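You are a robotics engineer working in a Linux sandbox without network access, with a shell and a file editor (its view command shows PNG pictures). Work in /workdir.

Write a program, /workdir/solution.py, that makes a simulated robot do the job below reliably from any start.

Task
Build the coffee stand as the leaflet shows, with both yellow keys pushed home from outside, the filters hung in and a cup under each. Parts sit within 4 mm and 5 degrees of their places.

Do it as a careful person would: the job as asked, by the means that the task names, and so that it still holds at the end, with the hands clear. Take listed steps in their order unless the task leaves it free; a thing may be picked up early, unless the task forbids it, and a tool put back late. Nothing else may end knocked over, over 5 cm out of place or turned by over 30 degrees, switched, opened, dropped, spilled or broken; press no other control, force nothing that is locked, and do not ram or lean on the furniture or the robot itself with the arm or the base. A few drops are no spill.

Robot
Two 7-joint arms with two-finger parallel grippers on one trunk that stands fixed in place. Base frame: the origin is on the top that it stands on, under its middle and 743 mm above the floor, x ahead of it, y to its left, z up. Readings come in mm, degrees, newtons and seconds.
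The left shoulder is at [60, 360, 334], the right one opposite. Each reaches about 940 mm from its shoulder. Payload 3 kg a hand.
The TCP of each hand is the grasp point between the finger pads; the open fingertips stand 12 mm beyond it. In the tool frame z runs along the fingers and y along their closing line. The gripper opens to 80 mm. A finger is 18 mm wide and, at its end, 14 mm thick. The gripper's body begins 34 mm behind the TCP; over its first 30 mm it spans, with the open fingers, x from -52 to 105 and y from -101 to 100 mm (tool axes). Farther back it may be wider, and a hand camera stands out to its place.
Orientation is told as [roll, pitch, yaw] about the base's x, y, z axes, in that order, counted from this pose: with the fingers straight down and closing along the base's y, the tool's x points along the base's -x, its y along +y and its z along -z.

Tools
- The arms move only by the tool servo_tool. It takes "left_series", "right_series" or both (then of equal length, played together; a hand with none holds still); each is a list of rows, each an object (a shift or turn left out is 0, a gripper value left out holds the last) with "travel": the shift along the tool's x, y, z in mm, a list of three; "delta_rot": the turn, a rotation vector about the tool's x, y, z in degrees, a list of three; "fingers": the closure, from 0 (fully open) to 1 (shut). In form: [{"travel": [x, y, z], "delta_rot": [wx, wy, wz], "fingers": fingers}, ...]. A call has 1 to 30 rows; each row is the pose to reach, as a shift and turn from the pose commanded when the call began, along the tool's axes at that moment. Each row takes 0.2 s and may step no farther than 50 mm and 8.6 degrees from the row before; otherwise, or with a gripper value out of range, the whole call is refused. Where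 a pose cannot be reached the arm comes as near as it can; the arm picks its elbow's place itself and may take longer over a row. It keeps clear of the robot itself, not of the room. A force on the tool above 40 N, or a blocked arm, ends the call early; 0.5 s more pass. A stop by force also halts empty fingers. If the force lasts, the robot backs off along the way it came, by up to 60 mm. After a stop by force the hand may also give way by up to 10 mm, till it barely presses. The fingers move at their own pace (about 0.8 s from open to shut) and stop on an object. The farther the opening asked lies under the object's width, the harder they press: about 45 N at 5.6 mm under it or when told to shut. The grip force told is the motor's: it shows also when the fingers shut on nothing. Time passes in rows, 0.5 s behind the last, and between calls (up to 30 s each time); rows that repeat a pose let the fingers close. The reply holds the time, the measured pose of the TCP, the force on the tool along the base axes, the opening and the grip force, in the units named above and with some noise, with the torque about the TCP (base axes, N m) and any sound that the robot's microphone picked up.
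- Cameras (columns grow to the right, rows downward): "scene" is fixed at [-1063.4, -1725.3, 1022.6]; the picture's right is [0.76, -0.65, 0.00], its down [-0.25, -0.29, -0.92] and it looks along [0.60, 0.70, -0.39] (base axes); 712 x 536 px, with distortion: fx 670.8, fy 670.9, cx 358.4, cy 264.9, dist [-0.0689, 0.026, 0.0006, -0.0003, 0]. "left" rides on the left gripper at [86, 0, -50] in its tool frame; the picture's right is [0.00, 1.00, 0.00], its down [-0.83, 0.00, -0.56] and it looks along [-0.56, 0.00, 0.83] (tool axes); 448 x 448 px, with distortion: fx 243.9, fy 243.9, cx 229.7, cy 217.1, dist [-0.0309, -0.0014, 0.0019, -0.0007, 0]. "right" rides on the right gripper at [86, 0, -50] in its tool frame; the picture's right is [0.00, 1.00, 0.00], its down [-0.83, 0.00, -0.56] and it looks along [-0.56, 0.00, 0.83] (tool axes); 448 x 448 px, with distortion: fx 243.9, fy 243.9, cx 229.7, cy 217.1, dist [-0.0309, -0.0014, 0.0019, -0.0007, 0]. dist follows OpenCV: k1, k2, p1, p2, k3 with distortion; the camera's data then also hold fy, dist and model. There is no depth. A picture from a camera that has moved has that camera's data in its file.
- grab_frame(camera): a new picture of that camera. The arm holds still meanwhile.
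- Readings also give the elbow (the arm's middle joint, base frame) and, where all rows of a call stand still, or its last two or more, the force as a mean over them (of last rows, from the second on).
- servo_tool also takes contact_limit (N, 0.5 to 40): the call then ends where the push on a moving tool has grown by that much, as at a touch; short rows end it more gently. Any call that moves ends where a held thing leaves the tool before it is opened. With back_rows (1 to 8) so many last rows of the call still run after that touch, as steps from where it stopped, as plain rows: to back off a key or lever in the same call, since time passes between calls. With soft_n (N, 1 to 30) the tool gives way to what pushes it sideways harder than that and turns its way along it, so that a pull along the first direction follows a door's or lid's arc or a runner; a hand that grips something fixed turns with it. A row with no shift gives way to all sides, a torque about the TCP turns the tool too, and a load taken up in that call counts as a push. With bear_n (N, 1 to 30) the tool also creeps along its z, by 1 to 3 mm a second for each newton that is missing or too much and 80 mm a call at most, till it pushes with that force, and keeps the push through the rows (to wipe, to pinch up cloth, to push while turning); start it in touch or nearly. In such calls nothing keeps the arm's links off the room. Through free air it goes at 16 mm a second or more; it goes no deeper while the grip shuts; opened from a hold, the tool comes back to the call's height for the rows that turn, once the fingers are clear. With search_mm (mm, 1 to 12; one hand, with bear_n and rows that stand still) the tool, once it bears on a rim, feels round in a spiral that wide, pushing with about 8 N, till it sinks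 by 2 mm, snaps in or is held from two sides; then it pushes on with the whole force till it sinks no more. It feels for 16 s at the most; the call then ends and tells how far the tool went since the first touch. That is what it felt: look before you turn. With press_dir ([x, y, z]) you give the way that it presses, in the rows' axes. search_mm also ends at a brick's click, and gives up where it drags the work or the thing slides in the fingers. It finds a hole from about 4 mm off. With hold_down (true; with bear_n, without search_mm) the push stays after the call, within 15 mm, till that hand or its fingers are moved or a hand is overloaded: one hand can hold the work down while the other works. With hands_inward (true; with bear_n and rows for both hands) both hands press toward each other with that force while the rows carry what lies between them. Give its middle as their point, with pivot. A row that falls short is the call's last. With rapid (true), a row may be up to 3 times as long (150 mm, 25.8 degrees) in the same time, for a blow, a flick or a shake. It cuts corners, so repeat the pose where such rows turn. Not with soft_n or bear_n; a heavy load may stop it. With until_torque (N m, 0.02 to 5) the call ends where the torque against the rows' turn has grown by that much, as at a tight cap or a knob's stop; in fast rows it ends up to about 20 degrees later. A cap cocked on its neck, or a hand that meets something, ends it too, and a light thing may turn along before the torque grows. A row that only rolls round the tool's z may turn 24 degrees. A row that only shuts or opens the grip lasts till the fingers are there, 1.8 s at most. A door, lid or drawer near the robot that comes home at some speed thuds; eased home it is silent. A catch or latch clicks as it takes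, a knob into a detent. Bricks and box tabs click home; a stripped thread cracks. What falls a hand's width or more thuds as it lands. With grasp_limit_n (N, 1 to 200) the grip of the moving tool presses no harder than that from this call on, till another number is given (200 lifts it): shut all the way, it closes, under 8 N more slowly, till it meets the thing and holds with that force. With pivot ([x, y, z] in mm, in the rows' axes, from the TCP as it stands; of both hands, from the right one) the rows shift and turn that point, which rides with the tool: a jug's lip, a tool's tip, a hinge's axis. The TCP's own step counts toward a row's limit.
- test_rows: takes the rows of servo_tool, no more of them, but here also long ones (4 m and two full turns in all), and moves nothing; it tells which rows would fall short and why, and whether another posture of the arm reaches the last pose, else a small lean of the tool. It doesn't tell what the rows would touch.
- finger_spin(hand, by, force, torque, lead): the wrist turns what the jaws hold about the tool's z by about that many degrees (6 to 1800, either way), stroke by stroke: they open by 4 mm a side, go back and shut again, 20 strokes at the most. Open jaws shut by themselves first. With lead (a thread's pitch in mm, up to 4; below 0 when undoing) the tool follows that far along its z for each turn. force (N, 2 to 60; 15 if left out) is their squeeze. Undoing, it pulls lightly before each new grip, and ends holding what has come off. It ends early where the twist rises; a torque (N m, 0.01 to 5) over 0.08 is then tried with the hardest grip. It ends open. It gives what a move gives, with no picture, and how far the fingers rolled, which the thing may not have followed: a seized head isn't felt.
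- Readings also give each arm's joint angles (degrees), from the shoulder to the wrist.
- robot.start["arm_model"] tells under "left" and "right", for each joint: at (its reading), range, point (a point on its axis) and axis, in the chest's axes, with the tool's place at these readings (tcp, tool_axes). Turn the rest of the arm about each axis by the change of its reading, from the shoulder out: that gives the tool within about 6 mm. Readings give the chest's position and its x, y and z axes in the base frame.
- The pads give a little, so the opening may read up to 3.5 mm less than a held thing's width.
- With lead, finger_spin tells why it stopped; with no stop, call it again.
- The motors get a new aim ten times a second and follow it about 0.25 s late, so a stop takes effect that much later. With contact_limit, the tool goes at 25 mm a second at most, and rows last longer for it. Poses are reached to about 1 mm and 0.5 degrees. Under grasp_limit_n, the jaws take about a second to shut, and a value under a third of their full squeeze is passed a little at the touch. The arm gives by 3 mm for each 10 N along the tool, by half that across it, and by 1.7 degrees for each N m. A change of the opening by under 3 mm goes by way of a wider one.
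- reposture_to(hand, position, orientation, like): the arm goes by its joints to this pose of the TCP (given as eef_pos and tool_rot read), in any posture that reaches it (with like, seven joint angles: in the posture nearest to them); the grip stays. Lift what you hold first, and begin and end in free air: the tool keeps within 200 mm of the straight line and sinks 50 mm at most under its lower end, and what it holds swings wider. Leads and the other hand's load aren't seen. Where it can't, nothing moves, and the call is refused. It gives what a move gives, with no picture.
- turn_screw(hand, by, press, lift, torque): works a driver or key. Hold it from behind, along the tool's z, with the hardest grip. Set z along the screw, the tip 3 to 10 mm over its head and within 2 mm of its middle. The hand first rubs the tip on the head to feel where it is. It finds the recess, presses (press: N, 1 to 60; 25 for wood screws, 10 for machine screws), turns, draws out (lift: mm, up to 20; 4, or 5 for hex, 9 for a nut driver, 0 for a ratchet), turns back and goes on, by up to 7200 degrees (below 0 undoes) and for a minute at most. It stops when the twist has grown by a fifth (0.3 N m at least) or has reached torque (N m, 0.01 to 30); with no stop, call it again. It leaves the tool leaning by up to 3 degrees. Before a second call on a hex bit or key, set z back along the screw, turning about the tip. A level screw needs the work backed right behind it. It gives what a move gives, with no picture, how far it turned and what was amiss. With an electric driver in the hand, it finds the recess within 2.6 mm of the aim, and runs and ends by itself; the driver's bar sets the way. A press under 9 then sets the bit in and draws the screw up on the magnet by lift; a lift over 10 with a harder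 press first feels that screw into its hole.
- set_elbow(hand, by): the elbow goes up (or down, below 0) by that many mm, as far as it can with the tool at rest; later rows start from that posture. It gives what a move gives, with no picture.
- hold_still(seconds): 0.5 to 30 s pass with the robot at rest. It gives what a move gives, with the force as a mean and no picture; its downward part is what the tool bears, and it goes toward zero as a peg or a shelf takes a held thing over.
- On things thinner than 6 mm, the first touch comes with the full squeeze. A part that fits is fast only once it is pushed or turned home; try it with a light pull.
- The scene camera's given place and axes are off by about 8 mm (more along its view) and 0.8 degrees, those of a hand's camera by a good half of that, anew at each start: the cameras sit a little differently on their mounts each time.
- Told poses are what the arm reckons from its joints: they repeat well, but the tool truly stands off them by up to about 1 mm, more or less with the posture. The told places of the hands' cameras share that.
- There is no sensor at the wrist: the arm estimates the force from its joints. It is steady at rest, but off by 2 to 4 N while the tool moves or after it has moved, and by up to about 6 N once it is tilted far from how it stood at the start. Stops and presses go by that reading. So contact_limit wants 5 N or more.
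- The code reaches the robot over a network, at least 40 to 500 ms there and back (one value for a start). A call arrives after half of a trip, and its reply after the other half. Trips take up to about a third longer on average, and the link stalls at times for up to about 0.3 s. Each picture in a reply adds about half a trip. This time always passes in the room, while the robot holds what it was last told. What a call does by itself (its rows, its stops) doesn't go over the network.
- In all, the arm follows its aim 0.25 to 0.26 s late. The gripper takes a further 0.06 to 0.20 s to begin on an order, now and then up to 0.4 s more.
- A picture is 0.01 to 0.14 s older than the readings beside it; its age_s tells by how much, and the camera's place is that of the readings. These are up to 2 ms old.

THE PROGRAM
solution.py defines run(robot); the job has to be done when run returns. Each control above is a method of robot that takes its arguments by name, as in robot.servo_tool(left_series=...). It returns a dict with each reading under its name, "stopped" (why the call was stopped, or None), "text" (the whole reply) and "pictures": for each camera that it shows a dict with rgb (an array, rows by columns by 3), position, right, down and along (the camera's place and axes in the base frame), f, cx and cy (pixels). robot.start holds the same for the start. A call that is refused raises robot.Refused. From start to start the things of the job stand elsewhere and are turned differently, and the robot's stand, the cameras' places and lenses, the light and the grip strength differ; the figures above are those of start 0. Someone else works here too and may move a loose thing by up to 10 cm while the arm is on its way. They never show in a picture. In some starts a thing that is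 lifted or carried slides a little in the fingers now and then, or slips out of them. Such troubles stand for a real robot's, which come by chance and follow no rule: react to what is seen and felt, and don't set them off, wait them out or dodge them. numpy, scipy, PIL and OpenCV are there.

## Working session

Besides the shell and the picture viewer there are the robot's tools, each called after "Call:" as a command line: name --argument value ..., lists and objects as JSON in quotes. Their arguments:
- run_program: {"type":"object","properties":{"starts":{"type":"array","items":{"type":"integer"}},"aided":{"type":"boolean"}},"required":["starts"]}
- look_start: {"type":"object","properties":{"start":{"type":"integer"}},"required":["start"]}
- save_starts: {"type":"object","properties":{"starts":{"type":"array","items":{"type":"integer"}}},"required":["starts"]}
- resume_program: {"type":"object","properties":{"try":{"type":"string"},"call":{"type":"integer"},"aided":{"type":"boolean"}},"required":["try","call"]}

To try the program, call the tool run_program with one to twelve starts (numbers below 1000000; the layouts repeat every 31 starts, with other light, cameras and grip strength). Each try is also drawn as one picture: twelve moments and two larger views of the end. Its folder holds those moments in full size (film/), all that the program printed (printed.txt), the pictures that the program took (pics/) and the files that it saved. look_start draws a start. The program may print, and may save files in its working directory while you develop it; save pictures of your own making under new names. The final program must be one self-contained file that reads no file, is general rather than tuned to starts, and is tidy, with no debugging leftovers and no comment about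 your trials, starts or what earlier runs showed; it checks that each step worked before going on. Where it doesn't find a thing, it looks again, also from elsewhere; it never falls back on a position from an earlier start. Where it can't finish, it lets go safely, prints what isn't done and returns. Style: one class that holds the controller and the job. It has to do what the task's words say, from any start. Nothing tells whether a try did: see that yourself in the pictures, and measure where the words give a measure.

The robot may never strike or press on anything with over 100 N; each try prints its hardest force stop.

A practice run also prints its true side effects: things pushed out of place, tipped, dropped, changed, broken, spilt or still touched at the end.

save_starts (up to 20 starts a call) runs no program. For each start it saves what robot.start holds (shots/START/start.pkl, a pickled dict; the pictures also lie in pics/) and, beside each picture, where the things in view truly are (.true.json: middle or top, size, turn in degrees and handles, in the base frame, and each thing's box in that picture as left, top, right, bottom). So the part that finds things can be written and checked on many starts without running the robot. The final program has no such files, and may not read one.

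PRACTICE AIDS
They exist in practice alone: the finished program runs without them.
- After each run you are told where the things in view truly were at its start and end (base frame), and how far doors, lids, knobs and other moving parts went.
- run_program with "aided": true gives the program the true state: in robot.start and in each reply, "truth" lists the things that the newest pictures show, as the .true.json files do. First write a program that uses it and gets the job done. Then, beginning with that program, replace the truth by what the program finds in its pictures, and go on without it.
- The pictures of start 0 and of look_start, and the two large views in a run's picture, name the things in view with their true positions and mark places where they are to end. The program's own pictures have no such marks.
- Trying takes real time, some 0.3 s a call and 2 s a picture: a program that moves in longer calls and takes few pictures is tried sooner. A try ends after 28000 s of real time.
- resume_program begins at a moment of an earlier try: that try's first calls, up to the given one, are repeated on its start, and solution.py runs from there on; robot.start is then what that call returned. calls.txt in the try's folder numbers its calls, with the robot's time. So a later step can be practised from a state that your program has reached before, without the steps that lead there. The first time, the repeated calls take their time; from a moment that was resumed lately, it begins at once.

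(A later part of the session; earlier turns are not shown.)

```bash
cd /workdir; cat src/70_move.py src/80_look.py src/85_hands.py src/90_job.py
```

```text
    # ------------------------------------------------------------------- moving the arms

    def act(self, control, **arguments):
        """Calls a control and notes the readings; tells why the call was stopped, or None."""
        self.state = getattr(self.robot, control)(**arguments)
        for hand, thing in self.held.items():
            if thing:
                thing.pose = self.tool(hand) @ thing.in_hand
        return self.state['stopped']

    def opening(self, hand):
        return self.state[hand + '_opening']

    def force(self, hand):
        return np.array(self.state[hand + '_contact_force'])

    def slide(self, hand, target, speed=120, **options):
        """Moves the tool straight to a pose; tells why it was stopped on the way, or None."""
        start = self.tool(hand)
        distance, angle = gap(start, target)
        count = int(min(max(5 * distance / speed, angle / 5), 29)) + 1
        steps = [inverse(start) @ blend(start, target, (i + 1) / count) for i in range(count)]
        rows = [dict(travel=step[:3, 3].tolist(),
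                     delta_rot=Rotation.from_matrix(step[:3, :3]).as_rotvec(degrees=True).tolist()) for step in steps]
        return self.act('servo_tool', **{hand + '_series': rows}, **options)

    def feel(self, hand, target, limit=7):
        """Moves the tool slowly toward a pose till it touches something; tells how far short it stays."""
        self.slide(hand, target, 25, contact_limit=limit)
        return gap(self.tool(hand), target)[0]

    def set_fingers(self, hand, opening, **options):
        if abs(opening - self.opening(hand)) > 1:
            self.act('servo_tool', **{hand + '_series': [dict(fingers=1 - opening / 80)]}, **options)

    def swing(self, hand, goal):
        """Turns the joints evenly to a posture, in pieces that keep close to that way."""
        start = self.joints(hand)
        for angles in np.linspace(start, goal, int(np.abs(goal - start).max() / 1.0) + 2)[1:]:
            tool = self.forward(hand, angles)[0][0]
            angles_told = Rotation.from_matrix((tool @ DOWN)[:3, :3]).as_euler('xyz', degrees=True)
            try:
                stopped = self.act('reposture_to', hand=hand, position=tool[:3, 3].tolist(),
                                   orientation=angles_told.tolist(), like=np.degrees(angles).tolist())
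            except self.robot.Refused as refusal:
                stopped = str(refusal)
            if stopped:
                raise Setback(f'the {hand} arm was stopped on its way: {stopped}')

    def travel(self, hand, goal):
        """Brings an arm to a posture through free air."""
        if np.abs(self.joints(hand) - goal).max() < 0.03:
            return
        way = self.route(hand, self.joints(hand), goal, self.opening(hand))
        if way is None:
            raise Setback(f'no free way for the {hand} arm')
        for angles in way:
            self.swing(hand, angles)

    def go(self, hand, goal, opening=None):
        """Brings an arm to a posture, after the other one has got out of its way."""
        self.travel(HANDS[hand == 'left'], PARKED)
        if opening:
            self.set_fingers(hand, opening)
        self.travel(hand, goal)

    def look(self, hand):
        return self.make_view(hand, self.robot.grab_frame(camera=hand)['pictures'][hand])

    # ---------------------------------------------------------------------- looking around

    def view_from(self, hand, posture):
        self.go(hand, posture)
        return self.look(hand)

    def survey(self):
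        """Views of the whole table, taken from above all that may stand on it."""
        known, views = self.things, []
        self.things = known + [part('clutter', np.eye(4))]
        try:
            for hand, eye, pitch, yaw in SURVEY:
                tool = pose(eye) @ turn('yz', pitch, yaw) @ DOWN @ pose(-MOUNT[:3, 3])
                postures, costs = self.postures(hand, [tool])
                self.set_fingers(hand, 80)
                views.append(self.view_from(hand, postures[0, 0]))
        finally:
            self.things = known
        return views

    def inspect(self, point, count=3, distance=300):
        """Views of a point from sides that are open, each from another direction."""
        eyes = [pose(point) @ turn('zyz', roll, slant, around) @ DOWN @ shift(z=-distance)
                for slant, step in ((8, 120), (25, 45), (42, 45)) for around in range(0, 360, step)
                for roll in range(0, 360, 60)]
        tools = np.array([eye @ inverse(MOUNT) for eye in eyes])
        tools = tools[(tools[:, 2, 2] < -0.7) & (self.hand_room(tools, 80, self.things) > 14)]
        options = []
        for hand in HANDS:
            postures, costs = (each[:, 0] for each in self.postures(hand, tools))
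            fine = (costs < np.inf) & (self.arm_room(hand, postures, self.things, PARKED) > 15)
            for tool, posture, cost in zip(tools[fine], postures[fine], costs[fine]):
                eye = (tool @ MOUNT)[:3, 3]
                hidden = distance_to(self.things, np.linspace(point, eye, 30)[5:], 15).min() < 12
                options.append(Record(hand=hand, posture=posture, way=unit(eye - point), cost=cost + 4 * hidden))
        views = []
        while options and len(views) < count:
            options.sort(key=lambda o: -o.cost - 0.5 * np.abs(o.posture - self.joints(o.hand)).max())
            best = options.pop()
            try:
                views.append(self.view_from(best.hand, best.posture))
            except Setback:
                continue
            for option in options:
                option.cost += 4 * ramp(option.way @ best.way, 0.8, 0.98)
        return views

    def glance(self, hand, offset):
        """A view from a little to the side of where the hand is, if there is room for that."""
        here, things = self.tool(hand), self.besides(self.held[hand])
        tools = np.array([here @ pose(np.multiply(offset, side)) for side in SIDES])
        postures, reached = self.solve(hand, tools, np.tile(self.joints(hand), (2, 1)), pull=0, rounds=12)
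        rooms = reached * np.minimum(self.hand_room(tools, self.opening(hand), things), self.arm_room(hand, postures, things))
        if rooms.max() < 10:
            return []
        self.slide(hand, tools[np.argmax(rooms)])
        view = self.look(hand)
        self.slide(hand, here)
        return [view]

    def confirm(self, thing, views, freedom=None, spread=8):
        """Refits a thing to the views; tells whether they show it near where it was thought to be."""
        before = thing.pose
        self.refit(thing, views, LOOKS[thing.kind].freedom if freedom is None else freedom, spread)
        self.note('confirm', thing.kind, round(float(thing.match), 2), int(thing.seen), np.round(gap(before, thing.pose), 1))  #DEV
        if thing.match < LOOKS[thing.kind].least:
            thing.pose = before
        return thing.pose is not before

    def seek(self, thing):
        """Finds a thing that may have moved: where it was, then around there. If not, it is forgotten."""
        place = self.middle(thing)
        views = self.inspect(place)
        if not self.confirm(thing, views):
            self.things = self.besides(thing)
            self.things += self.detect(thing.kind, views, 1, [(x - 190, x + 190) for x in place[:2]])
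        thing.sure = True

    # ------------------------------------------------------------- taking and setting down

    def take(self, move):
        """Looks at a thing from close by, and closes the fingers on it."""
        hand, thing, chosen = move.hand, move.thing, move.grasp
        self.go(hand, move.taking(), chosen.opening)
        planned, views = thing.pose, [self.look(hand)]
        if thing.kind == 'filter':
            views += self.glance(hand, (0, 45, 0))
        if not self.confirm(thing, views):
            thing.sure = False
            raise Setback(f'the {thing.kind} is not where it was')
        tool = thing.pose @ chosen.pose
        if np.any(np.greater(gap(planned @ chosen.pose, tool), (7, 7))):
            raise Setback(f'the {thing.kind} has moved')
        self.attempt = (hand, thing.kind, chosen.pose)
        self.slide(hand, tool @ shift(z=-max(35, chosen.depth + 12)), 80)
        thing.sure = False
        if self.feel(hand, tool) > 3:
            raise Setback(f'the hand met something on its way to the {thing.kind}')
        self.set_fingers(hand, 0)
        if abs(self.opening(hand) + 1 - chosen.width) > 4:
            raise Setback(f'the fingers missed the {thing.kind}')
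        thing.in_hand, thing.seat, self.held[hand] = inverse(chosen.pose), None, thing

    def check_hold(self, hand):
        """Makes sure that the hand still holds its thing, and sees how it sits there; returns the view."""
        thing, view = self.held[hand], self.look(hand)
        if not self.confirm(thing, [view], GRIPPED if thing.kind == 'filter' else HELD):
            self.note('!! in-hand fit failed')  #DEV
        thing.in_hand = inverse(view.tool) @ thing.pose
        return view

    def bring(self, hand, placed):
        """The tool's pose that puts the held thing at a pose."""
        return placed @ inverse(self.held[hand].in_hand)

    def lift(self, move):
        hand, start = move.hand, self.tool(move.hand)
        self.feel(hand, moved(start, move.way[0]), 25)
        self.slide(hand, moved(start, move.way[-1]), 80)

    def release(self, hand, opening):
        """Lets go, and backs the hand off."""
        thing, self.held[hand] = self.held[hand], None
        self.set_fingers(hand, opening)
        start = self.tool(hand)
        self.slide(hand, start @ shift(z=-25), 40)
        self.slide(hand, start @ shift(z=-HOVER))
        return thing

    def press(self, hand, direction, force, rows=6, **options):
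        """Pushes along a direction with a force, for so many rows."""
        along = (direction @ self.tool(hand)[:3, :3]).tolist()
        self.act('servo_tool', **{hand + '_series': [{}] * rows}, bear_n=force, press_dir=along, **options)

    def follow_stand(self, anchor, views):
        """Sets the whole stand to where the views show one of its parts."""
        before = anchor.pose
        if self.confirm(anchor, views, FLAT, 4):
            change = anchor.pose @ inverse(before)
            for thing in self.besides(anchor):
                if thing.seat or thing.kind == 'base':
                    thing.pose = change @ thing.pose

    def aim(self, move):
        """Looks at the held thing and at the stand; returns the pose that the thing is to reach."""
        view = self.check_hold(move.hand)
        if move.goal.place is None:
            return move.goal.pose
        self.follow_stand(self.all('board' if move.thing.kind in ('key', 'filter') else 'base')[0], [view])
        return self.stand() @ move.goal.place

    def join(self, hand, placed, direction, force):
        """Feels the held thing into a joint and pushes it home."""
        def short():
            return (placed - self.held[hand].pose)[:3, 3] @ direction
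        self.feel(hand, moved(self.bring(hand, placed), 3 * direction), 8)
        self.note('join short', short())  #DEV
        if short() > 4:
            self.press(hand, direction, force, search_mm=4)
            self.note('join short after search', short())  #DEV
        self.press(hand, direction, force)
        self.note('join short after press', short(), (self.held[hand].pose - placed)[:3, 3])  #DEV
        self.feel(hand, moved(self.tool(hand), -8 * direction), 6)  #DEV
        self.note('pulled', short())  #DEV
        self.press(hand, direction, force)  #DEV
        if short() > 2.5:
            raise Setback(f'the {self.held[hand].kind} does not go home')

    def set_down(self, move):
        hand, thing, goal = move.hand, move.thing, move.goal
        self.go(hand, move.setting)
        placed = self.aim(move)
        self.slide(hand, self.bring(hand, moved(placed, goal.way[1])), 60)
        if goal.place is not None:
            placed = self.aim(move)
            self.slide(hand, self.bring(hand, moved(placed, goal.way[1])), 60)
        if goal.place is not None and thing.kind == 'key':
            out = goal.way[1] * [1, 1, 0]
            self.feel(hand, self.bring(hand, moved(placed, out - [0, 0, 2])), 6)
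            level = thing.pose[2, 3] - placed[2, 3]
            self.note('key level', level)  #DEV
            self.slide(hand, moved(self.tool(hand), (0, 0, 0.5)))
            self.join(hand, moved(placed, (0, 0, level + 0.5)), -unit(out), 10)
        elif goal.place is not None and thing.kind in ('upright', 'board'):
            self.join(hand, placed, -UP, 20)
        else:
            self.note('down short', self.feel(hand, self.bring(hand, moved(placed, -4 * UP)), 6) - 4)  #DEV
        self.release(hand, move.grasp.opening)
        thing.pose = goal.after @ inverse(goal.pose) @ thing.pose
        thing.seat = goal if goal.place is not None else None
        views = [self.look(hand)]
        thing.sure = self.confirm(thing, views, FREE if thing.seat else None)
        self.note('set', thing.kind, np.round(gap(thing.pose, placed), 1))  #DEV
        if thing.seat:
            thing.pose = self.stand() @ goal.place

    def perform(self, move):
        self.note('MOVE', move.thing.kind, move.hand, 'to', move.goal.side, move.goal.final, move.goal.pose[:3, 3], 'cost', round(move.cost, 1))  #DEV
        if move.thing.kind == 'rack' and self.rack_home is None:
            self.rack_home = move.thing.pose
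        self.take(move)
        self.lift(move)
        self.set_down(move)
        self.attempt = None

    def drag(self, pickup):
        """Slides the base along the table to its site."""
        hand, base = pickup.hand, pickup.thing
        self.take(pickup)
        target = self.bring(hand, pose(self.site[:3, 3], base.pose[:3, :3]))
        for _ in range(6):
            self.slide(hand, blend(self.tool(hand), target, min(80 / max(gap(self.tool(hand), target)[0], 1), 1)), 15)
            if gap(self.tool(hand), target)[0] < 10:
                break
        self.release(hand, pickup.grasp.opening)
        base.pose, self.site = pose(base.pose[:3, 3] * [1, 1, 0]) @ turn('z', heading(base.pose)), None
        base.sure = self.confirm(base, [self.look(hand)])
        self.attempt = None

    # ----------------------------------------------------------------------------- the job

    def base_move(self):
        """The next move toward having the base at its site, with room around it; None once that is so."""
        base = self.all('base')[0]
        if not self.sited:
            self.site, self.sited = self.choose_site(), True
        blockers = [] if self.site is None else self.swept(self.site)
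        later = (t for t in self.found() if t.kind in STEPS[2:] and not t.seat and not t.cleared)
        for thing in itertools.chain(blockers, filter(self.hemmed_in, later)):
            if move := self.next_move(thing):
                return move
        if self.site is None:
            return None
        others, offset = self.besides(base), (self.site - base.pose)[:3, 3]
        for pickup in [] if blockers else self.pickups(base, others, list(filter(self.loose, others)), [offset]):
            if pickup.taking() is not None and not pickup.blockers:
                return Record(**vars(pickup), goal=spot(self.site, []))
            if pickup.taking() is not None and (move := self.clearing(pickup)):
                return move
        raise Setback('the base cannot be brought within reach')

    def part_move(self, kind):
        """The next move toward having the parts of a kind in their places; None once they are."""
        todo = [t for t in self.all(kind) if not (t.seat and t.seat.final)]
        moves = [self.next_move(t, self.free_seats(t)) for t in [t for t in todo if t.seat] or todo]
        if todo and not any(moves):
            raise Setback(f'no way to put a {kind} in its place')
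        return min(filter(None, moves), key=lambda move: move.cost, default=None)

    def rack_move(self):
        """The next move toward having the rack back at its place; None once it is."""
        rack = next(iter(self.all('rack')), None)
        if rack is None or self.rack_home is None or np.all(np.less(gap(rack.pose, self.rack_home), (20, 12))):
            return None
        homes = [spot(self.rack_home @ shift(x, y) @ turn('z', yaw), LOWERING, np.hypot(x, y) / 10 + abs(yaw) / 8)
                 for x, y, yaw in lattice((0, -10, 10), (0, -10, 10), (0, -8, 8))]
        others = self.besides(rack)
        homes = [home for home in homes if distance_to(others, points_of(part('rack', home.pose)), 5).min() > 3]
        return next(self.moves(self.liftings(rack, others), homes, others), None)

    def advance(self):
        """Does the next thing that is to be done; tells whether there was one."""
        for thing in list(self.things):
            if not thing.sure:
                self.seek(thing)
        move = None if any(t.seat for t in self.things) else self.base_move()
        for kind in STEPS[1:]:
            move = move or self.part_move(kind)
        move = move or self.rack_move()
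        if move:
            self.perform(move)
        return bool(move)

    def recover(self):
        if self.attempt:
            self.failures.append(self.attempt)
        for hand in HANDS:
            if self.held[hand] or self.attempt and self.attempt[0] == hand:
                raise SystemExit  #DEV
        self.attempt = None

    def build(self):
        setbacks = 0
        while setbacks < 4:
            self.checkpoint()  #DEV
            try:
                if not self.advance():
                    break
            except Setback as setback:
                print(setback)
                self.note('SETBACK', setback)  #DEV
                setbacks += 1
                self.recover()
        for hand in HANDS:
            self.travel(hand, PARKED)
```

```bash
cd /workdir; cat devhook.py e3.py e4.py build.py dry.py diag.py pr.sh shots.py mkfull.py plan2d.py dev.py
```

```text
# ---- dev only
import sys, time, pickle, os, traceback, json, warnings
np.set_printoptions(precision=1, suppress=True, linewidth=200)
class Dev(CoffeeStand):
    def __init__(self, robot):
        self.logf = open('log.txt', 'w'); self.t0 = time.time(); self.ncall = 0; self.truth = robot.start.get('truth')
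        if robot.start.get('t', 1) > 0.01:
            d, c = [l.split() for l in open('/workdir/resume.txt') if l.split()[0].split('start')[1].split('_')[0] == str(start_no())][-1]
            vars(self).update(pickle.load(open('/workdir/runs/%s/ck%s.pkl' % (d, c), 'rb')))
            self.robot = robot; self.resumed = True; self.state = dict(self.state, **robot.start)
        else:
            self.resumed = False
            super().__init__(robot)
    def checkpoint(self):
        d = {k: v for k, v in vars(self).items() if k not in ('robot', 'logf', 't0', 'resumed')}
        d['state'] = {k: v for k, v in self.state.items() if k != 'pictures'}
        pickle.dump(d, open('ck%d.pkl' % self.ncall, 'wb')); self.log('CHECKPOINT', self.ncall)
    def log(self, *a):
        print('[%d %.0fs r%.0f]' % (self.ncall, self.state['t'], time.time() - self.t0), *[round(float(x), 2) if isinstance(x, float) else x for x in a], file=self.logf, flush=True)
    def note(self, *a):
        self.log(*a)
        if a[0] == 'set' and self.truth:
            key = dict(filter='cloth', board='board', base='base').get(a[1], a[1])
            self.log('    truth', [(t['centre'], t['yaw'], t.get('tilt')) for t in self.truth if key in t['name']], [(t['centre'], t['yaw']) for t in self.truth if 'base' in t['name']])
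    def act(self, control, **k):
        self.ncall += 1
        h = k.get('hand') or ('left' if 'left_series' in k else 'right')
        try:
            r = super().act(control, **k)
        except self.robot.Refused as e:
            self.log(' ', control, h, 'REFUSED', e); raise
        s = self.state
        extra = ' '.join('%s=%s' % (a[:6], b) for a, b in k.items() if a not in ('hand', 'left_series', 'right_series', 'position', 'orientation', 'like', 'press_dir'))
        if control == 'reposture_to': extra = 'dq=%.0f' % np.abs(np.array(k['like']) - s[h + '_joint angles']).max()
        snd = [l for l in s['text'].splitlines() if 'sound' in l.lower() or 'heard' in l.lower() or 'micro' in l.lower()]
        self.log(' ', control[:5], h[0], extra, np.array(s[h + '_eef_pos']), 'F', np.array(s[h + '_contact_force']), 'op', s[h + '_opening'], ('TOUCH' if 'as much as was asked' in (r or '') else (r or '')[:110]), *snd)
        odd = [l for l in s['text'].splitlines() if not l.startswith(('t:', 'left', 'right', 'chest', 'stopped'))]
        if odd: self.log('     TEXT', ' | '.join(odd)[:400])
        return r
    def look(self, hand):
        self.ncall += 1
        r = self.robot.grab_frame(camera=hand); self.truth = r.get('truth')
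        shot = dict(cam=hand, pic=r['pictures'][hand], st={k: v for k, v in self.state.items() if k != 'pictures'}, truth=r.get('truth'), call=self.ncall,
                    things=[Record(**vars(t)) for t in self.things], mount=dict(self.mount), tint=dict(self.table_tint), held={h: next((i for i, t in enumerate(self.things) if t is self.held[h]), None) for h in HANDS})
        pickle.dump(shot, open('shot%03d.pkl' % self.ncall, 'wb'))
        self.log('  look', hand[0])
        return self.make_view(hand, r['pictures'][hand])
    def load_world(self, n):
        self.things, self.mount, self.table_tint, self.top = pickle.load(open('/workdir/sv/full%d.pkl' % n, 'rb'))
        self.things = [part(t.kind, t.pose) for t in self.things]
def start_no():
    return int(os.getcwd().split('start')[-1].split('_')[0])
def run(robot):
    job = Dev(robot)
    pickle.dump({k: v for k, v in robot.start.items() if k != 'pictures'}, open('start.pkl', 'wb'))
    try:
        main(job)
    except (Exception, SystemExit):
        job.log(traceback.format_exc()); print(traceback.format_exc()[-400:])
def main(job):
    job.build()
def main(job):
    if not job.resumed: job.load_world(start_no())
    job.build()
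def tr(job,h,*names):
    job.look(h); job.log('   TRUTH',[(t['name'][-7:],t['centre'],t['yaw'],t['tilt']) for t in job.truth if any(n in t['name'] for n in names)])
def main(job):
    n=start_no()
    if not job.resumed: job.load_world(n)
    if n==1:
        key=[k for k in job.all('key') if k.pose[1,3]>-200][0]
        m=job.next_move(key,job.free_seats(key)); h=m.hand; job.take(m); job.lift(m); job.go(h,m.setting); placed=job.aim(m); w=m.goal.way[1]; out=unit(w*[1,1,0])
        job.slide(h,job.bring(h,moved(placed,w)),60); job.feel(h,job.bring(h,moved(placed,42*out-[0,0,2])),6); job.slide(h,moved(job.tool(h),(0,0,.5)))
        T=job.tool(h)
        for d in (20,30,36,42,46,50):
            job.feel(h,moved(T,-d*out),8); job.log('d',d); tr(job,h,'key','board','upr')
        job.slide(h,moved(T,-42*out),20); tr(job,h,'key','board','upr')
        job.release(h,34); tr(job,h,'key','board','upr'); key.pose=placed; key.seat=m.goal
        S=job.stand(); c=[S@shift(m.goal.side*138,0,BOARD_TOP+11.5+12)@turn('z',y)@DOWN for y in (90,-90)]
        G=min(c,key=lambda T:job.postures(h,[T])[1][0,0]); job.go(h,job.postures(h,[moved(G,(0,0,60))])[0][0,0],62); tr(job,h,'key','board','upr')
        job.feel(h,G)
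        for f in (6,12,25,200):
            job.act('servo_tool',**{h+'_series':[dict(fingers=1)]},grasp_limit_n=f); job.log(job.state[h+'_finger_force']); tr(job,h,'key','board','upr')
        job.set_fingers(h,62); job.slide(h,moved(G,(0,0,70))); tr(job,h,'key','board','upr')
        for k in job.all('key'): k.seat=k.seat or job.free_seats(k)[0]; k.pose=k.seat.pose if k is not key else k.pose
        job.build()
    else:
        base=job.all('base')[0]; oth=job.besides(base); up=np.array([0,0,60.])
        p=next(p for p in job.pickups(base,oth,[],[up]) if p.taking() is not None); h=p.hand; job.take(p); T=job.tool(h)
        for z in (3,6,10,15):
            job.slide(h,moved(T,(0,0,z)),15); job.act('hold_still',seconds=0.5); job.log(job.state[h+'_ft_torque']); tr(job,h,'base')
        for d,yaw in (((30,0,10),0),((50,-10,10),-10),((50,-10,10),-20),((30,0,5),-10),((0,0,5),0),((40,0,2),0)):
            job.slide(h,pose(T[:3,3]+d,turn('z',yaw)[:3,:3]@T[:3,:3]),20); job.log(job.state[h+'_tool_rot'],job.state[h+'_ft_torque']); tr(job,h,'base')
        job.feel(h,moved(job.tool(h),(0,0,-4)),8); job.release(h,60); base.sure=False; job.seek(base)
        rack=job.all('rack')[0]; home=rack.pose
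        for _ in range(4):
            m=job.next_move(rack)
            if m is None: job.log('no move'); return
            job.perform(m)
            if m.thing is rack: break
        job.perform(job.next_move(rack,[spot(home,[np.array([0,0,z]) for z in (90,25)])]))
import glob,sys,re
def source(dev=True,skip=()):
    t=''.join(open(f).read() for f in sorted(glob.glob('/workdir/src/*.py')) if not any(s in f for s in skip))
    if not dev: t=''.join(l for l in t.splitlines(True) if not l.rstrip().endswith('#DEV'))
    return t
if __name__=='__main__':
    mode=sys.argv[1] if len(sys.argv)>1 else 'dev'
    t=source(mode!='final')
    if mode!='final':
        t+='\n\n'+open('/workdir/devhook.py').read()
        if mode!='dev': t+='\n\n'+open(mode).read()
    compile(t,'solution.py','exec'); open('/workdir/solution.py','w').write(t)
from dev import *
import plan2d,warnings
warnings.simplefilter('ignore')
class Dry(CoffeeStand):
    def setq(s,h,q):
        T=s.forward(h,q)[0][0]; s.state=dict(s.state); s.state[h+'_joint angles']=np.degrees(q); s.state[h+'_eef_pos']=T[:3,3]
        s.state[h+'_tool_rot']=Rotation.from_matrix((T@DOWN)[:3,:3]).as_euler('xyz',degrees=True)
    def dump(s,tag,*x):
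        pickle.dump(({k:v for k,v in vars(s).items() if k!='robot'},x),open(f'v/st_{s.no}_{tag}.pkl','wb'))
    def travel(s,h,q):
        if np.abs(s.joints(h)-q).max()<0.03: return
        w=s.route(h,s.joints(h),q,s.opening(h))
        if w is None: s.o.append('!!NOROUTE%d'%s.n); s.dump('route%d'%s.n,h,q)
        s.setq(h,q)
    def set_fingers(s,h,o,**k): s.state=dict(s.state); s.state[h+'_opening']=o
    def sl(s,h,T): s.setq(h,s.solve(h,T[None],s.joints(h)[None],pull=0,rounds=15)[0][0])
    def perform(s,m):
        h=m.hand; t=m.thing
        s.go(h,m.taking(),m.grasp.opening); T=t.pose@m.grasp.pose; s.sl(h,moved(T,m.way[-1])); s.held[h]=t; t.in_hand=inverse(m.grasp.pose); s.set_fingers(h,m.grasp.width)
        if t.kind=='base': s.site=None
        else: s.go(h,m.setting)
        s.held[h]=None; s.set_fingers(h,m.grasp.opening)
        if t.kind=='rack' and s.rack_home is None: s.rack_home=t.pose
        a=T; b=m.goal.pose@m.grasp.pose
        s.o.append('%s%s%s%.0f/%.0f'%(t.kind[0].upper() if m.goal.final else t.kind[:2], '^' if m.goal.place is not None and not m.goal.final else ':',h[0],np.degrees(np.arccos(min(1,-a[2,2]))),np.degrees(np.arccos(min(1,-b[2,2])))))
        t.pose=m.goal.after; t.seat=m.goal if m.goal.place is not None else None; t.cleared=True
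        s.sl(h,b@shift(z=-HOVER)); s.n+=1
def restore(f):
    d,x=pickle.load(open(f,'rb')); job=Dry.__new__(Dry); vars(job).update(d); return job,x
def dry(n):
    job,V,T=mk(n); job.__class__=Dry; job.o=[]; job.n=0; job.no=n; t0=time.time()
    job.things,job.mount,job.table_tint,job.top=pickle.load(open(f'sv/full{n}.pkl','rb')); job.things=[part(t.kind,t.pose) for t in job.things]
    for h in HANDS: job.setq(h,PARKED)
    ims=[plan2d.draw(job.things,str(n),.45)]; fails=0
    while job.n<30:
        try:
            if not job.advance(): break
        except Setback as e:
            job.o.append('!!'+str(e).replace('no way to put a ','').replace(' in its place','')[:12]); job.dump('stuck'); fails+=1
            if fails>1: break
    r=job.all('rack')[0]
    if job.rack_home is not None and gap(r.pose,job.rack_home)[0]>25: job.o.append('!!RACK')
    ims.append(plan2d.draw(job.things,str(n),.45))
    cv2.imwrite(f'v/dry{n}.png',np.hstack(ims))
    print(n,'%ds'%(time.time()-t0),job.n,job.stand()[:2,3].round(),*job.o,flush=True)
if __name__=='__main__':
    for a in sys.argv[1:]: dry(int(a))
from dry import *
from collections import Counter
def reason(job,h,tools,things):
    P,C=job.postures(h,[tools[1]]); low,high=job.arms[h].limits; out=[]
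    for q,c in zip(P[0],C[0]):
        if c==np.inf: break
        f,r=job.solve(h,np.array(tools),np.tile(q,(len(tools),1)),pull=0,rounds=12)
        lim=np.minimum(f-low,high-f).min(0); room=job.arm_room(h,f,things,PARKED).min(); own=job.arm_room(h,f,[],PARKED).min()
        s='ik' if not r.all() else 'jump' if np.abs(f-q).max()>.9 else 'q%d'%(lim.argmin()+1) if lim.min()<.1 else 'self' if own<4 else 'room' if room<4 else 'OK'
        if s=='OK': return s
        out.append(s)
    return out[0] if out else '-'
def explain(job,t,ind=''):
    others=job.besides(t); mov=[o for o in others if job.loose(o)]
    way,burd=job.way_out(t,others,mov); oth=[o for o in others if all(o is not b for b in burd)]
    G=job.open_grasps(t,oth,mov,way)
    print(ind,t.kind,job.middle(t).round(),'yaw',round(heading(t.pose)),'up',t.pose[2,:3].round(2),'way',way[0].round(),'burden',[b.kind for b in burd],'open',len(G),Counter(''.join(b.kind[0] for b in g.blockers) for g in G))
    ok=[]
    for h in HANDS:
        c=Counter()
        for g in G[::max(1,len(G)//120)]:
            tool=t.pose@g.grasp.pose; r=reason(job,h,[tool@shift(z=-HOVER),tool,*(moved(tool,w) for w in way)],[o for o in oth if all(o is not b for b in g.blockers)])
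            c[r+(':'+''.join(b.kind[0] for b in g.blockers)+('' if g.grasp.seats else '-') if r=='OK' else '')]+=1
            if r=='OK': ok.append(g)
        print(ind,'  ',h,dict(c))
    return burd+(min(ok,key=lambda g:g.cost).blockers if ok else [])
if __name__=='__main__':
    ims=[]
    for a in sys.argv[1:]:
        job,_=restore(f'v/st_{a}_stuck.pkl'); kind=next(k for k in STEPS[1:] if any(not(t.seat and t.seat.final) for t in job.all(k))); print('==',a)
        ims.append(plan2d.draw(job.things,a,.45))
        for t in job.all(kind):
            if not(t.seat and t.seat.final):
                for b in explain(job,t): explain(job,b,'      ')
    while len(ims)%3: ims.append(ims[0]*0+255)
    cv2.imwrite('v/m.png',np.vstack([np.hstack(ims[i:i+3]) for i in range(0,len(ims),3)]))
# bash pr.sh script n1 n2 ... : two processes
export OMP_NUM_THREADS=1 OPENBLAS_NUM_THREADS=1; s=$1; shift; a=(); b=(); i=0; for x in "$@"; do if (( i++ % 2 )); then b+=($x); else a+=($x); fi; done
(python3 $s ${a[@]} > v/o1.txt 2>&1 & sleep 2; python3 $s ${b[@]} > v/o2.txt 2>&1; wait); cat v/o1.txt v/o2.txt | sort -n -s
"""python3 shots.py RUN call.. [-o] : montage of shots, -o overlays the model"""
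from dev import *
import glob
def shot(run,c):
    d=glob.glob(f'runs/{run}')[0]; s=pickle.load(open(f'{d}/shot{c:03d}.pkl','rb'))
    st=pickle.load(open(f'{d}/start.pkl','rb'))
    if 'arm_model' not in st: st=load(0)[0][0]['start']
    job=CoffeeStand(Record(start=st)); job.state=s['st']; job.things=s['things']; job.mount=s['mount']; job.table_tint=s['tint']
    for t in job.things: t.__dict__.setdefault('sure',True)
    job.held={h:(None if i is None else job.things[i]) for h,i in s['held'].items()}
    return job,job.make_view(s['cam'],s['pic']),s
if __name__=='__main__':
    ims=[]; run=sys.argv[1]; ov='-o' in sys.argv; sc=1.4 if '-b' not in sys.argv else 2
    for a in sys.argv[2:]:
        if a[0]=='-': continue
        if not a.isdigit(): run=a; continue
        job,v,s=shot(run,int(a)); im=overlay(job,v,job.things if ov else [],sc); cv2.putText(im,a,(5,20),0,0.7,(0,255,255),2); ims.append(im)
    n=3 if len(ims)>4 or len(ims)==3 else 2
    if len(ims)==1: n=1
    while len(ims)%n: ims.append(ims[0]*0)
    cv2.imwrite('v/m.png',np.vstack([np.hstack(ims[i:i+n]) for i in range(0,len(ims),n)]))
from dev import *
for n in range(31):
    job,V,T=world(n); job.chart_table(V); pickle.dump((job.things,job.mount,job.table_tint,job.top),open(f'sv/full{n}.pkl','wb'))
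from dev import *
COL=dict(base=(60,60,160),board=(80,110,200),upright=(200,120,0),key=(0,200,255),cup=(255,0,255),filter=(0,150,0),rack=(0,100,140),leaflet=(120,120,120),trunk=(190,190,190))
def draw(things,label='',s=0.5,extra=None):
    W,H=int(1400*s),int(850*s); im=np.full((H,W,3),255,np.uint8)
    f=lambda p:np.c_[(560-p[:,1])*s,(800-p[:,0])*s].round().astype(int)
    for k in ('trunk','leaflet','base','board','upright','rack','cup','key','filter'):
        for t in things:
            if t.kind!=k: continue
            if k=='trunk':
                p=carry(t.pose,surface(SHAPES[k],30)); p=p[p[:,2]<130]
            elif k=='filter': p=carry(t.pose,surface(SHAPES[k],5))
            else: p=carry(t.pose,SHAPES[k].points[::2])
            u=f(p); ok=(u[:,0]>=0)&(u[:,0]<W)&(u[:,1]>=0)&(u[:,1]<H)
            im[u[ok,1],u[ok,0]]=COL[k]
            if k=='filter':
                u=f(carry(t.pose,[(60,0,8),(106,0,8)])); cv2.line(im,tuple(u[0].tolist()),tuple(u[1].tolist()),(0,90,0),4)
                cv2.putText(im,'%d'%carry(t.pose,(83,0,8))[2],tuple(u[1].tolist()),0,0.4,(0,0,255),1)
    if extra is not None:
        u=f(extra); ok=(u[:,0]>=0)&(u[:,0]<W)&(u[:,1]>=0)&(u[:,1]<H); im[u[ok,1],u[ok,0]]=(0,0,0)
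    cv2.putText(im,label,(5,20),0,0.7,(0,0,0),2); cv2.rectangle(im,(0,0),(W-1,H-1),(0,0,0))
    return im
if __name__=='__main__':
    ims=[draw(world(int(n))[0].things,n,0.45) for n in sys.argv[1:]]
    while len(ims)%3: ims.append(ims[0]*0+255)
    cv2.imwrite('v/m.png',np.vstack([np.hstack(ims[i:i+3]) for i in range(0,len(ims),3)]))
import build,pickle,time,sys
open('/workdir/_sol.py','w').write(build.source())
import _sol
from _sol import *
from data import load
from mont import mont
np.set_printoptions(precision=2,suppress=True,linewidth=200)
KIND={'cloth filter':'filter','coffee stand base':'base','enamel cup':'cup','filter board':'board','filter drying rack':'rack','leaflet':'leaflet','painted upright':'upright','tenon key':'key'}
def mk(n,extra=()):
    S,T=load(n); job=CoffeeStand(Record(start=S[0]['start'])); V=[]
    for s in list(S)+list(extra):
        job.state=s['st']; V.append(job.make_view(s['cam'],s['pic']))
    return job,V,T
def true_thing(t):
    k=KIND[t['name']]; P=pose([*t['centre'][:2],0])@turn('z',t['yaw'])
    if k=='rack': P=P@turn('z',90)
    if k=='key': P=P@turn('z',180)@shift(-7)
    if k=='cup': P=P@shift(-11.5)
    if k=='upright': P=P@shift(-114,0,7)
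    if k=='leaflet': P=P@turn('z',90)@shift(-78)
    return part(k,P)
def overlay(job,view,things,scale=2,crop=None,gain=None,flip=True):
    im=view.rgb[...,::-1].astype(float); im=np.clip(im*(gain or 110/np.median(im)),0,255).astype(np.uint8)
    x0=y0=0
    if crop is not None:
        c=job.project(view,np.array([crop[0]],float))[0]; r=crop[1]; x0,y0=int(c[0]-r),int(c[1]-r)
        im=cv2.warpAffine(im,np.float32([[1,0,-x0],[0,1,-y0]]),(2*r,2*r))
    im=cv2.resize(im,None,fx=scale,fy=scale,interpolation=cv2.INTER_CUBIC)
    for t in things:
        if t.kind not in LOOKS: continue
        p,d=job.visible_edges(t,view,[o for o in job.things if o is not t])
        if len(p):
            for u in (job.project(view,carry(t.pose,p))-[x0,y0]+.5)*scale-.5:
                cv2.circle(im,(int(u[0]*16),int(u[1]*16)),14,(255,0,255) if t.kind!='upright' else (255,255,0),-1,cv2.LINE_AA,4)
    return np.ascontiguousarray(im[::-1,::-1]) if flip else im
def calib(job,V,T):
    for h in HANDS: job.find_pads(h,[v for v in V if v.hand==h][:6])
    th=[true_thing(t) for t in T]; job.things+=[t for t in th if t.kind not in('filter','upright')]
    bb=[t for t in th if t.kind in('base','board')]
    job.fit(bb,V,reaches=(6,5,4,3,2,2,2),calibrate=True); return th,bb
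def dm(job,h):
    D=inverse(MOUNT)@job.mount[h]; return np.r_[D[:3,3],np.degrees(Rotation.from_matrix(D[:3,:3]).as_rotvec())]
def true_c(t):
    return np.array(t['centre'])
def my_c(job,t):
    c={'filter':(32,0,-35),'leaflet':(96,0,133),'cup':(11.5,0,29)}.get(t.kind)
    return job.middle(t) if c is None else carry(t.pose,c)
def compare(job,T,full=False):
    out=[]
    for t in T:
        k=KIND[t['name']]; c=[x for x in job.things if x.kind==k]
        if not c: out.append(k+':MISSING'); continue
        b=min(c,key=lambda x:np.linalg.norm(my_c(job,x)-t['centre'])); e=np.linalg.norm(my_c(job,b)-t['centre'])
        dy=heading(b.pose)-t['yaw']+{'key':180,'rack':90,'leaflet':-90}.get(k,0); m=180 if k in('base','board','rack') else 360
        dy=(dy+m/2)%m-m/2
        if k=='upright': dy=0 if abs(heading(b.pose))<70 else 180
        if k=='filter': dy=np.degrees(np.arccos(b.pose[2,2]))-t['tilt']
        bad=e>5 or abs(dy)>5
        if bad or full: out.append('%s%s %.1f/%.0f/%.2f'%('!!' if bad else '',k[:2],e,dy,b.match))
    return ' '.join(out)
def world(n):
    job,V,T=mk(n); th,job.mount,job.table_tint=pickle.load(open(f'sv/w{n}.pkl','rb'))
    job.things=[t for t in th if t.kind!='filter']+pickle.load(open('sv/filters.pkl','rb'))[n]
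    job.things=[part(t.kind,t.pose) for t in job.things]+[part('beyond',np.eye(4))]
    for u in job.all('upright'):
        if abs(heading(u.pose))>90: u.pose=u.pose@shift(228)@turn('z',180)
        t=min([t for t in T if KIND[t['name']]=='upright'],key=lambda t:np.linalg.norm(job.middle(u)-t['centre'])); u.pose=moved(u.pose,t['centre']-job.middle(u))
    return job,V,T
def desc(p):
    if p is None: return 'NONE'
    a=p.thing.pose@p.grasp.pose; b=p.goal.pose@p.grasp.pose
    return '%s%.1f x%d t%d/%d'%(p.hand[0],p.cost,p.grasp.pose[0,3],np.degrees(np.arccos(min(1,-a[2,2]))),np.degrees(np.arccos(min(1,-b[2,2]))))
```

View /workdir/start0/pics/000_scene.png

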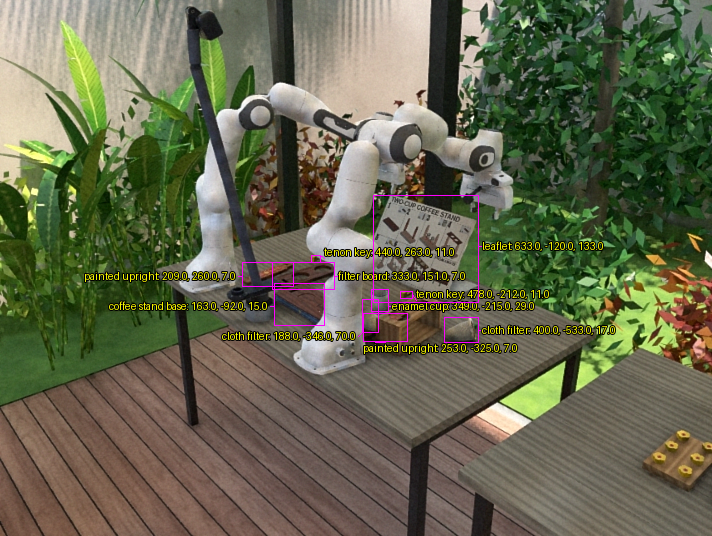

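```bash
cd /workdir; time python3 diag.py 0 5 9 13 16 18 20 24 28
```

```text
== 0
 upright [ 253. -325.    7.] yaw 8 up [0. 0. 1.] way [ 0.  0. 10.] burden ['filter'] open 55 Counter({'r': 54, '': 1})
    left {'ik': 2, 'room': 14, 'self': 15, 'OK:r-': 23, 'OK:r': 1}
    right {'OK:-': 1, '-': 29, 'q4': 1, 'OK:r-': 8, 'ik': 15, 'jump': 1}
       filter [ 189. -346.   73.] yaw -153 up [0.95 0.3  0.12] way [ 0.  0. 10.] burden [] open 145 Counter({'': 141, 'r': 4})
          left {'self': 129, 'ik': 14, 'OK:r-': 2}
          right {'-': 145}
== 5
 upright [ 343. -310.    7.] yaw -1 up [ 0. -0.  1.] way [ 0.  0. 10.] burden [] open 72 Counter({'r': 56, 'rf': 14, 'f': 2})
    left {'self': 4, 'OK:f-': 1, 'OK:r': 12, 'OK:r-': 32, 'ik': 5, '-': 6, 'OK:rf': 7, 'OK:rf-': 5}
    right {'-': 17, 'OK:r': 5, 'q4': 5, 'ik': 17, 'OK:r-': 27, 'OK:rf': 1}
       filter [ 251. -420.   16.] yaw 35 up [-0.35 -0.88  0.32] way [ 0.  0. 10.] burden [] open 58 Counter({'ru': 48, 'r': 10})
          left {'-': 10, 'OK:ru': 42, 'self': 6}
          right {'-': 48, 'OK:r-': 1, 'ik': 7, 'q4': 2}
== 9
 upright [ 275. -362.    7.] yaw -5 up [-0.  0.  1.] way [ 0.  0. 10.] burden [] open 62 Counter({'r': 52, 'rf': 9, 'f': 1})
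    left {'ik': 3, 'room': 20, 'self': 20, '-': 19}
    right {'-': 31, 'ik': 15, 'OK:r': 1, 'OK:f-': 1, 'OK:r-': 2, 'q4': 2, 'jump': 1, 'OK:rf-': 9}
       rack [ 262. -471.   50.] yaw 175 up [0. 0. 1.] way [ 0.  0. 10.] burden [] open 14 Counter({'': 14})
          left {'-': 10, 'self': 3, 'room': 1}
          right {'-': 14}
== 13
 upright [ 354. -330.    7.] yaw -13 up [0. 0. 1.] way [ 0.  0. 10.] burden ['filter'] open 41 Counter({'r': 41})
    left {'-': 26, 'room': 15}
    right {'OK:r': 3, 'OK:r-': 24, 'room': 6, 'ik': 8}
       filter [ 248. -366.   65.] yaw -121 up [0.01 0.01 1.  ] way [ 0.  0. 10.] burden [] open 306 Counter({'r': 273, '': 33})
          left {'self': 26, 'ik': 7, '-': 119, 'q7': 1}
          right {'-': 149, 'OK:r': 1, 'ik': 1, 'q4': 2}
       rack [ 326. -436.   50.] yaw 167 up [-0. -0.  1.] way [ 0.  0. 10.] burden ['filter'] open 13 Counter({'': 13})
          left {'-': 10, 'OK:': 1, 'room': 2}
          right {'-': 13}
== 16
 upright [ 327. -298.    7.] yaw -5 up [0. 0. 1.] way [ 0.  0. 10.] burden [] open 69 Counter({'r': 61, '': 5, 'rk': 2, 'k': 1})
    left {'-': 4, 'OK:-': 3, 'OK:r': 21, 'OK:r-': 36, 'room': 1, 'ik': 1, 'self': 1, 'OK:rk-': 2}
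    right {'OK:-': 5, 'OK:r': 5, 'ik': 22, 'OK:k-': 1, '-': 18, 'OK:r-': 16, 'OK:rk-': 2}
== 18
 upright [ 329. -263.    7.] yaw -3 up [-0. -0.  1.] way [ 0.  0. 10.] burden ['filter'] open 72 Counter({'r': 72})
    left {'room': 55, 'OK:r-': 12, 'ik': 1, 'OK:r': 3, '-': 1}
    right {'-': 17, 'OK:r-': 23, 'ik': 18, 'room': 8, 'q4': 5, 'OK:r': 1}
       filter [ 279. -307.   65.] yaw -90 up [-0.   -0.01  1.  ] way [ 0.  0. 10.] burden [] open 458 Counter({'r': 367, '': 91})
          left {'self': 63, '-': 58, 'ik': 10, 'OK:r': 11, 'room': 11}
          right {'-': 132, 'OK:r': 17, 'q4': 4}
       rack [ 320. -373.   50.] yaw 177 up [0. 0. 1.] way [ 0.  0. 10.] burden ['filter'] open 14 Counter({'': 14})
          left {'OK:': 4, '-': 6, 'room': 4}
          right {'-': 14}
== 20
 upright [ 321. -396.    7.] yaw 1 up [0. 0. 1.] way [ 0.  0. 10.] burden [] open 71 Counter({'r': 71})
    left {'-': 52, 'self': 17, 'room': 2}
    right {'OK:r': 4, '-': 22, 'ik': 18, 'q4': 6, 'OK:r-': 21}
       rack [ 320. -506.   50.] yaw 1 up [ 0. -0.  1.] way [ 0.  0. 10.] burden ['filter'] open 14 Counter({'': 14})
          left {'-': 12, 'room': 2}
          right {'-': 8, 'OK:': 4, 'ik': 2}
== 24
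 upright [ 270. -325.    7.] yaw 7 up [0. 0. 1.] way [ 0.  0. 10.] burden [] open 59 Counter({'r': 58, '': 1})
    left {'self': 16, 'room': 41, 'ik': 2}
    right {'-': 31, 'ik': 15, 'q4': 2, 'room': 9, 'OK:r-': 1, 'jump': 1}
       rack [ 351. -440.   50.] yaw 3 up [ 0. -0.  1.] way [ 0.  0. 10.] burden [] open 14 Counter({'': 14})
          left {'-': 8, 'OK:': 2, 'room': 4}
          right {'-': 10, 'OK:': 4}
== 28
 upright [ 317. -310.    7.] yaw -7 up [ 0. -0.  1.] way [ 0.  0. 10.] burden ['filter'] open 75 Counter({'': 75})
    left {'OK:': 9, 'OK:-': 28, 'room': 18, 'ik': 5, 'self': 5, '-': 10}
    right {'OK:': 4, '-': 24, 'ik': 18, 'q4': 7, 'OK:-': 22}
       filter [ 188. -314.   58.] yaw -58 up [ 0.92 -0.25  0.31] way [ 0.  0. 10.] burden [] open 34 Counter({'': 34})
          left {'self': 33, 'ik': 1}
          right {'-': 34}
real	0m42.680s
user	0m43.617s
sys	0m0.368s
```

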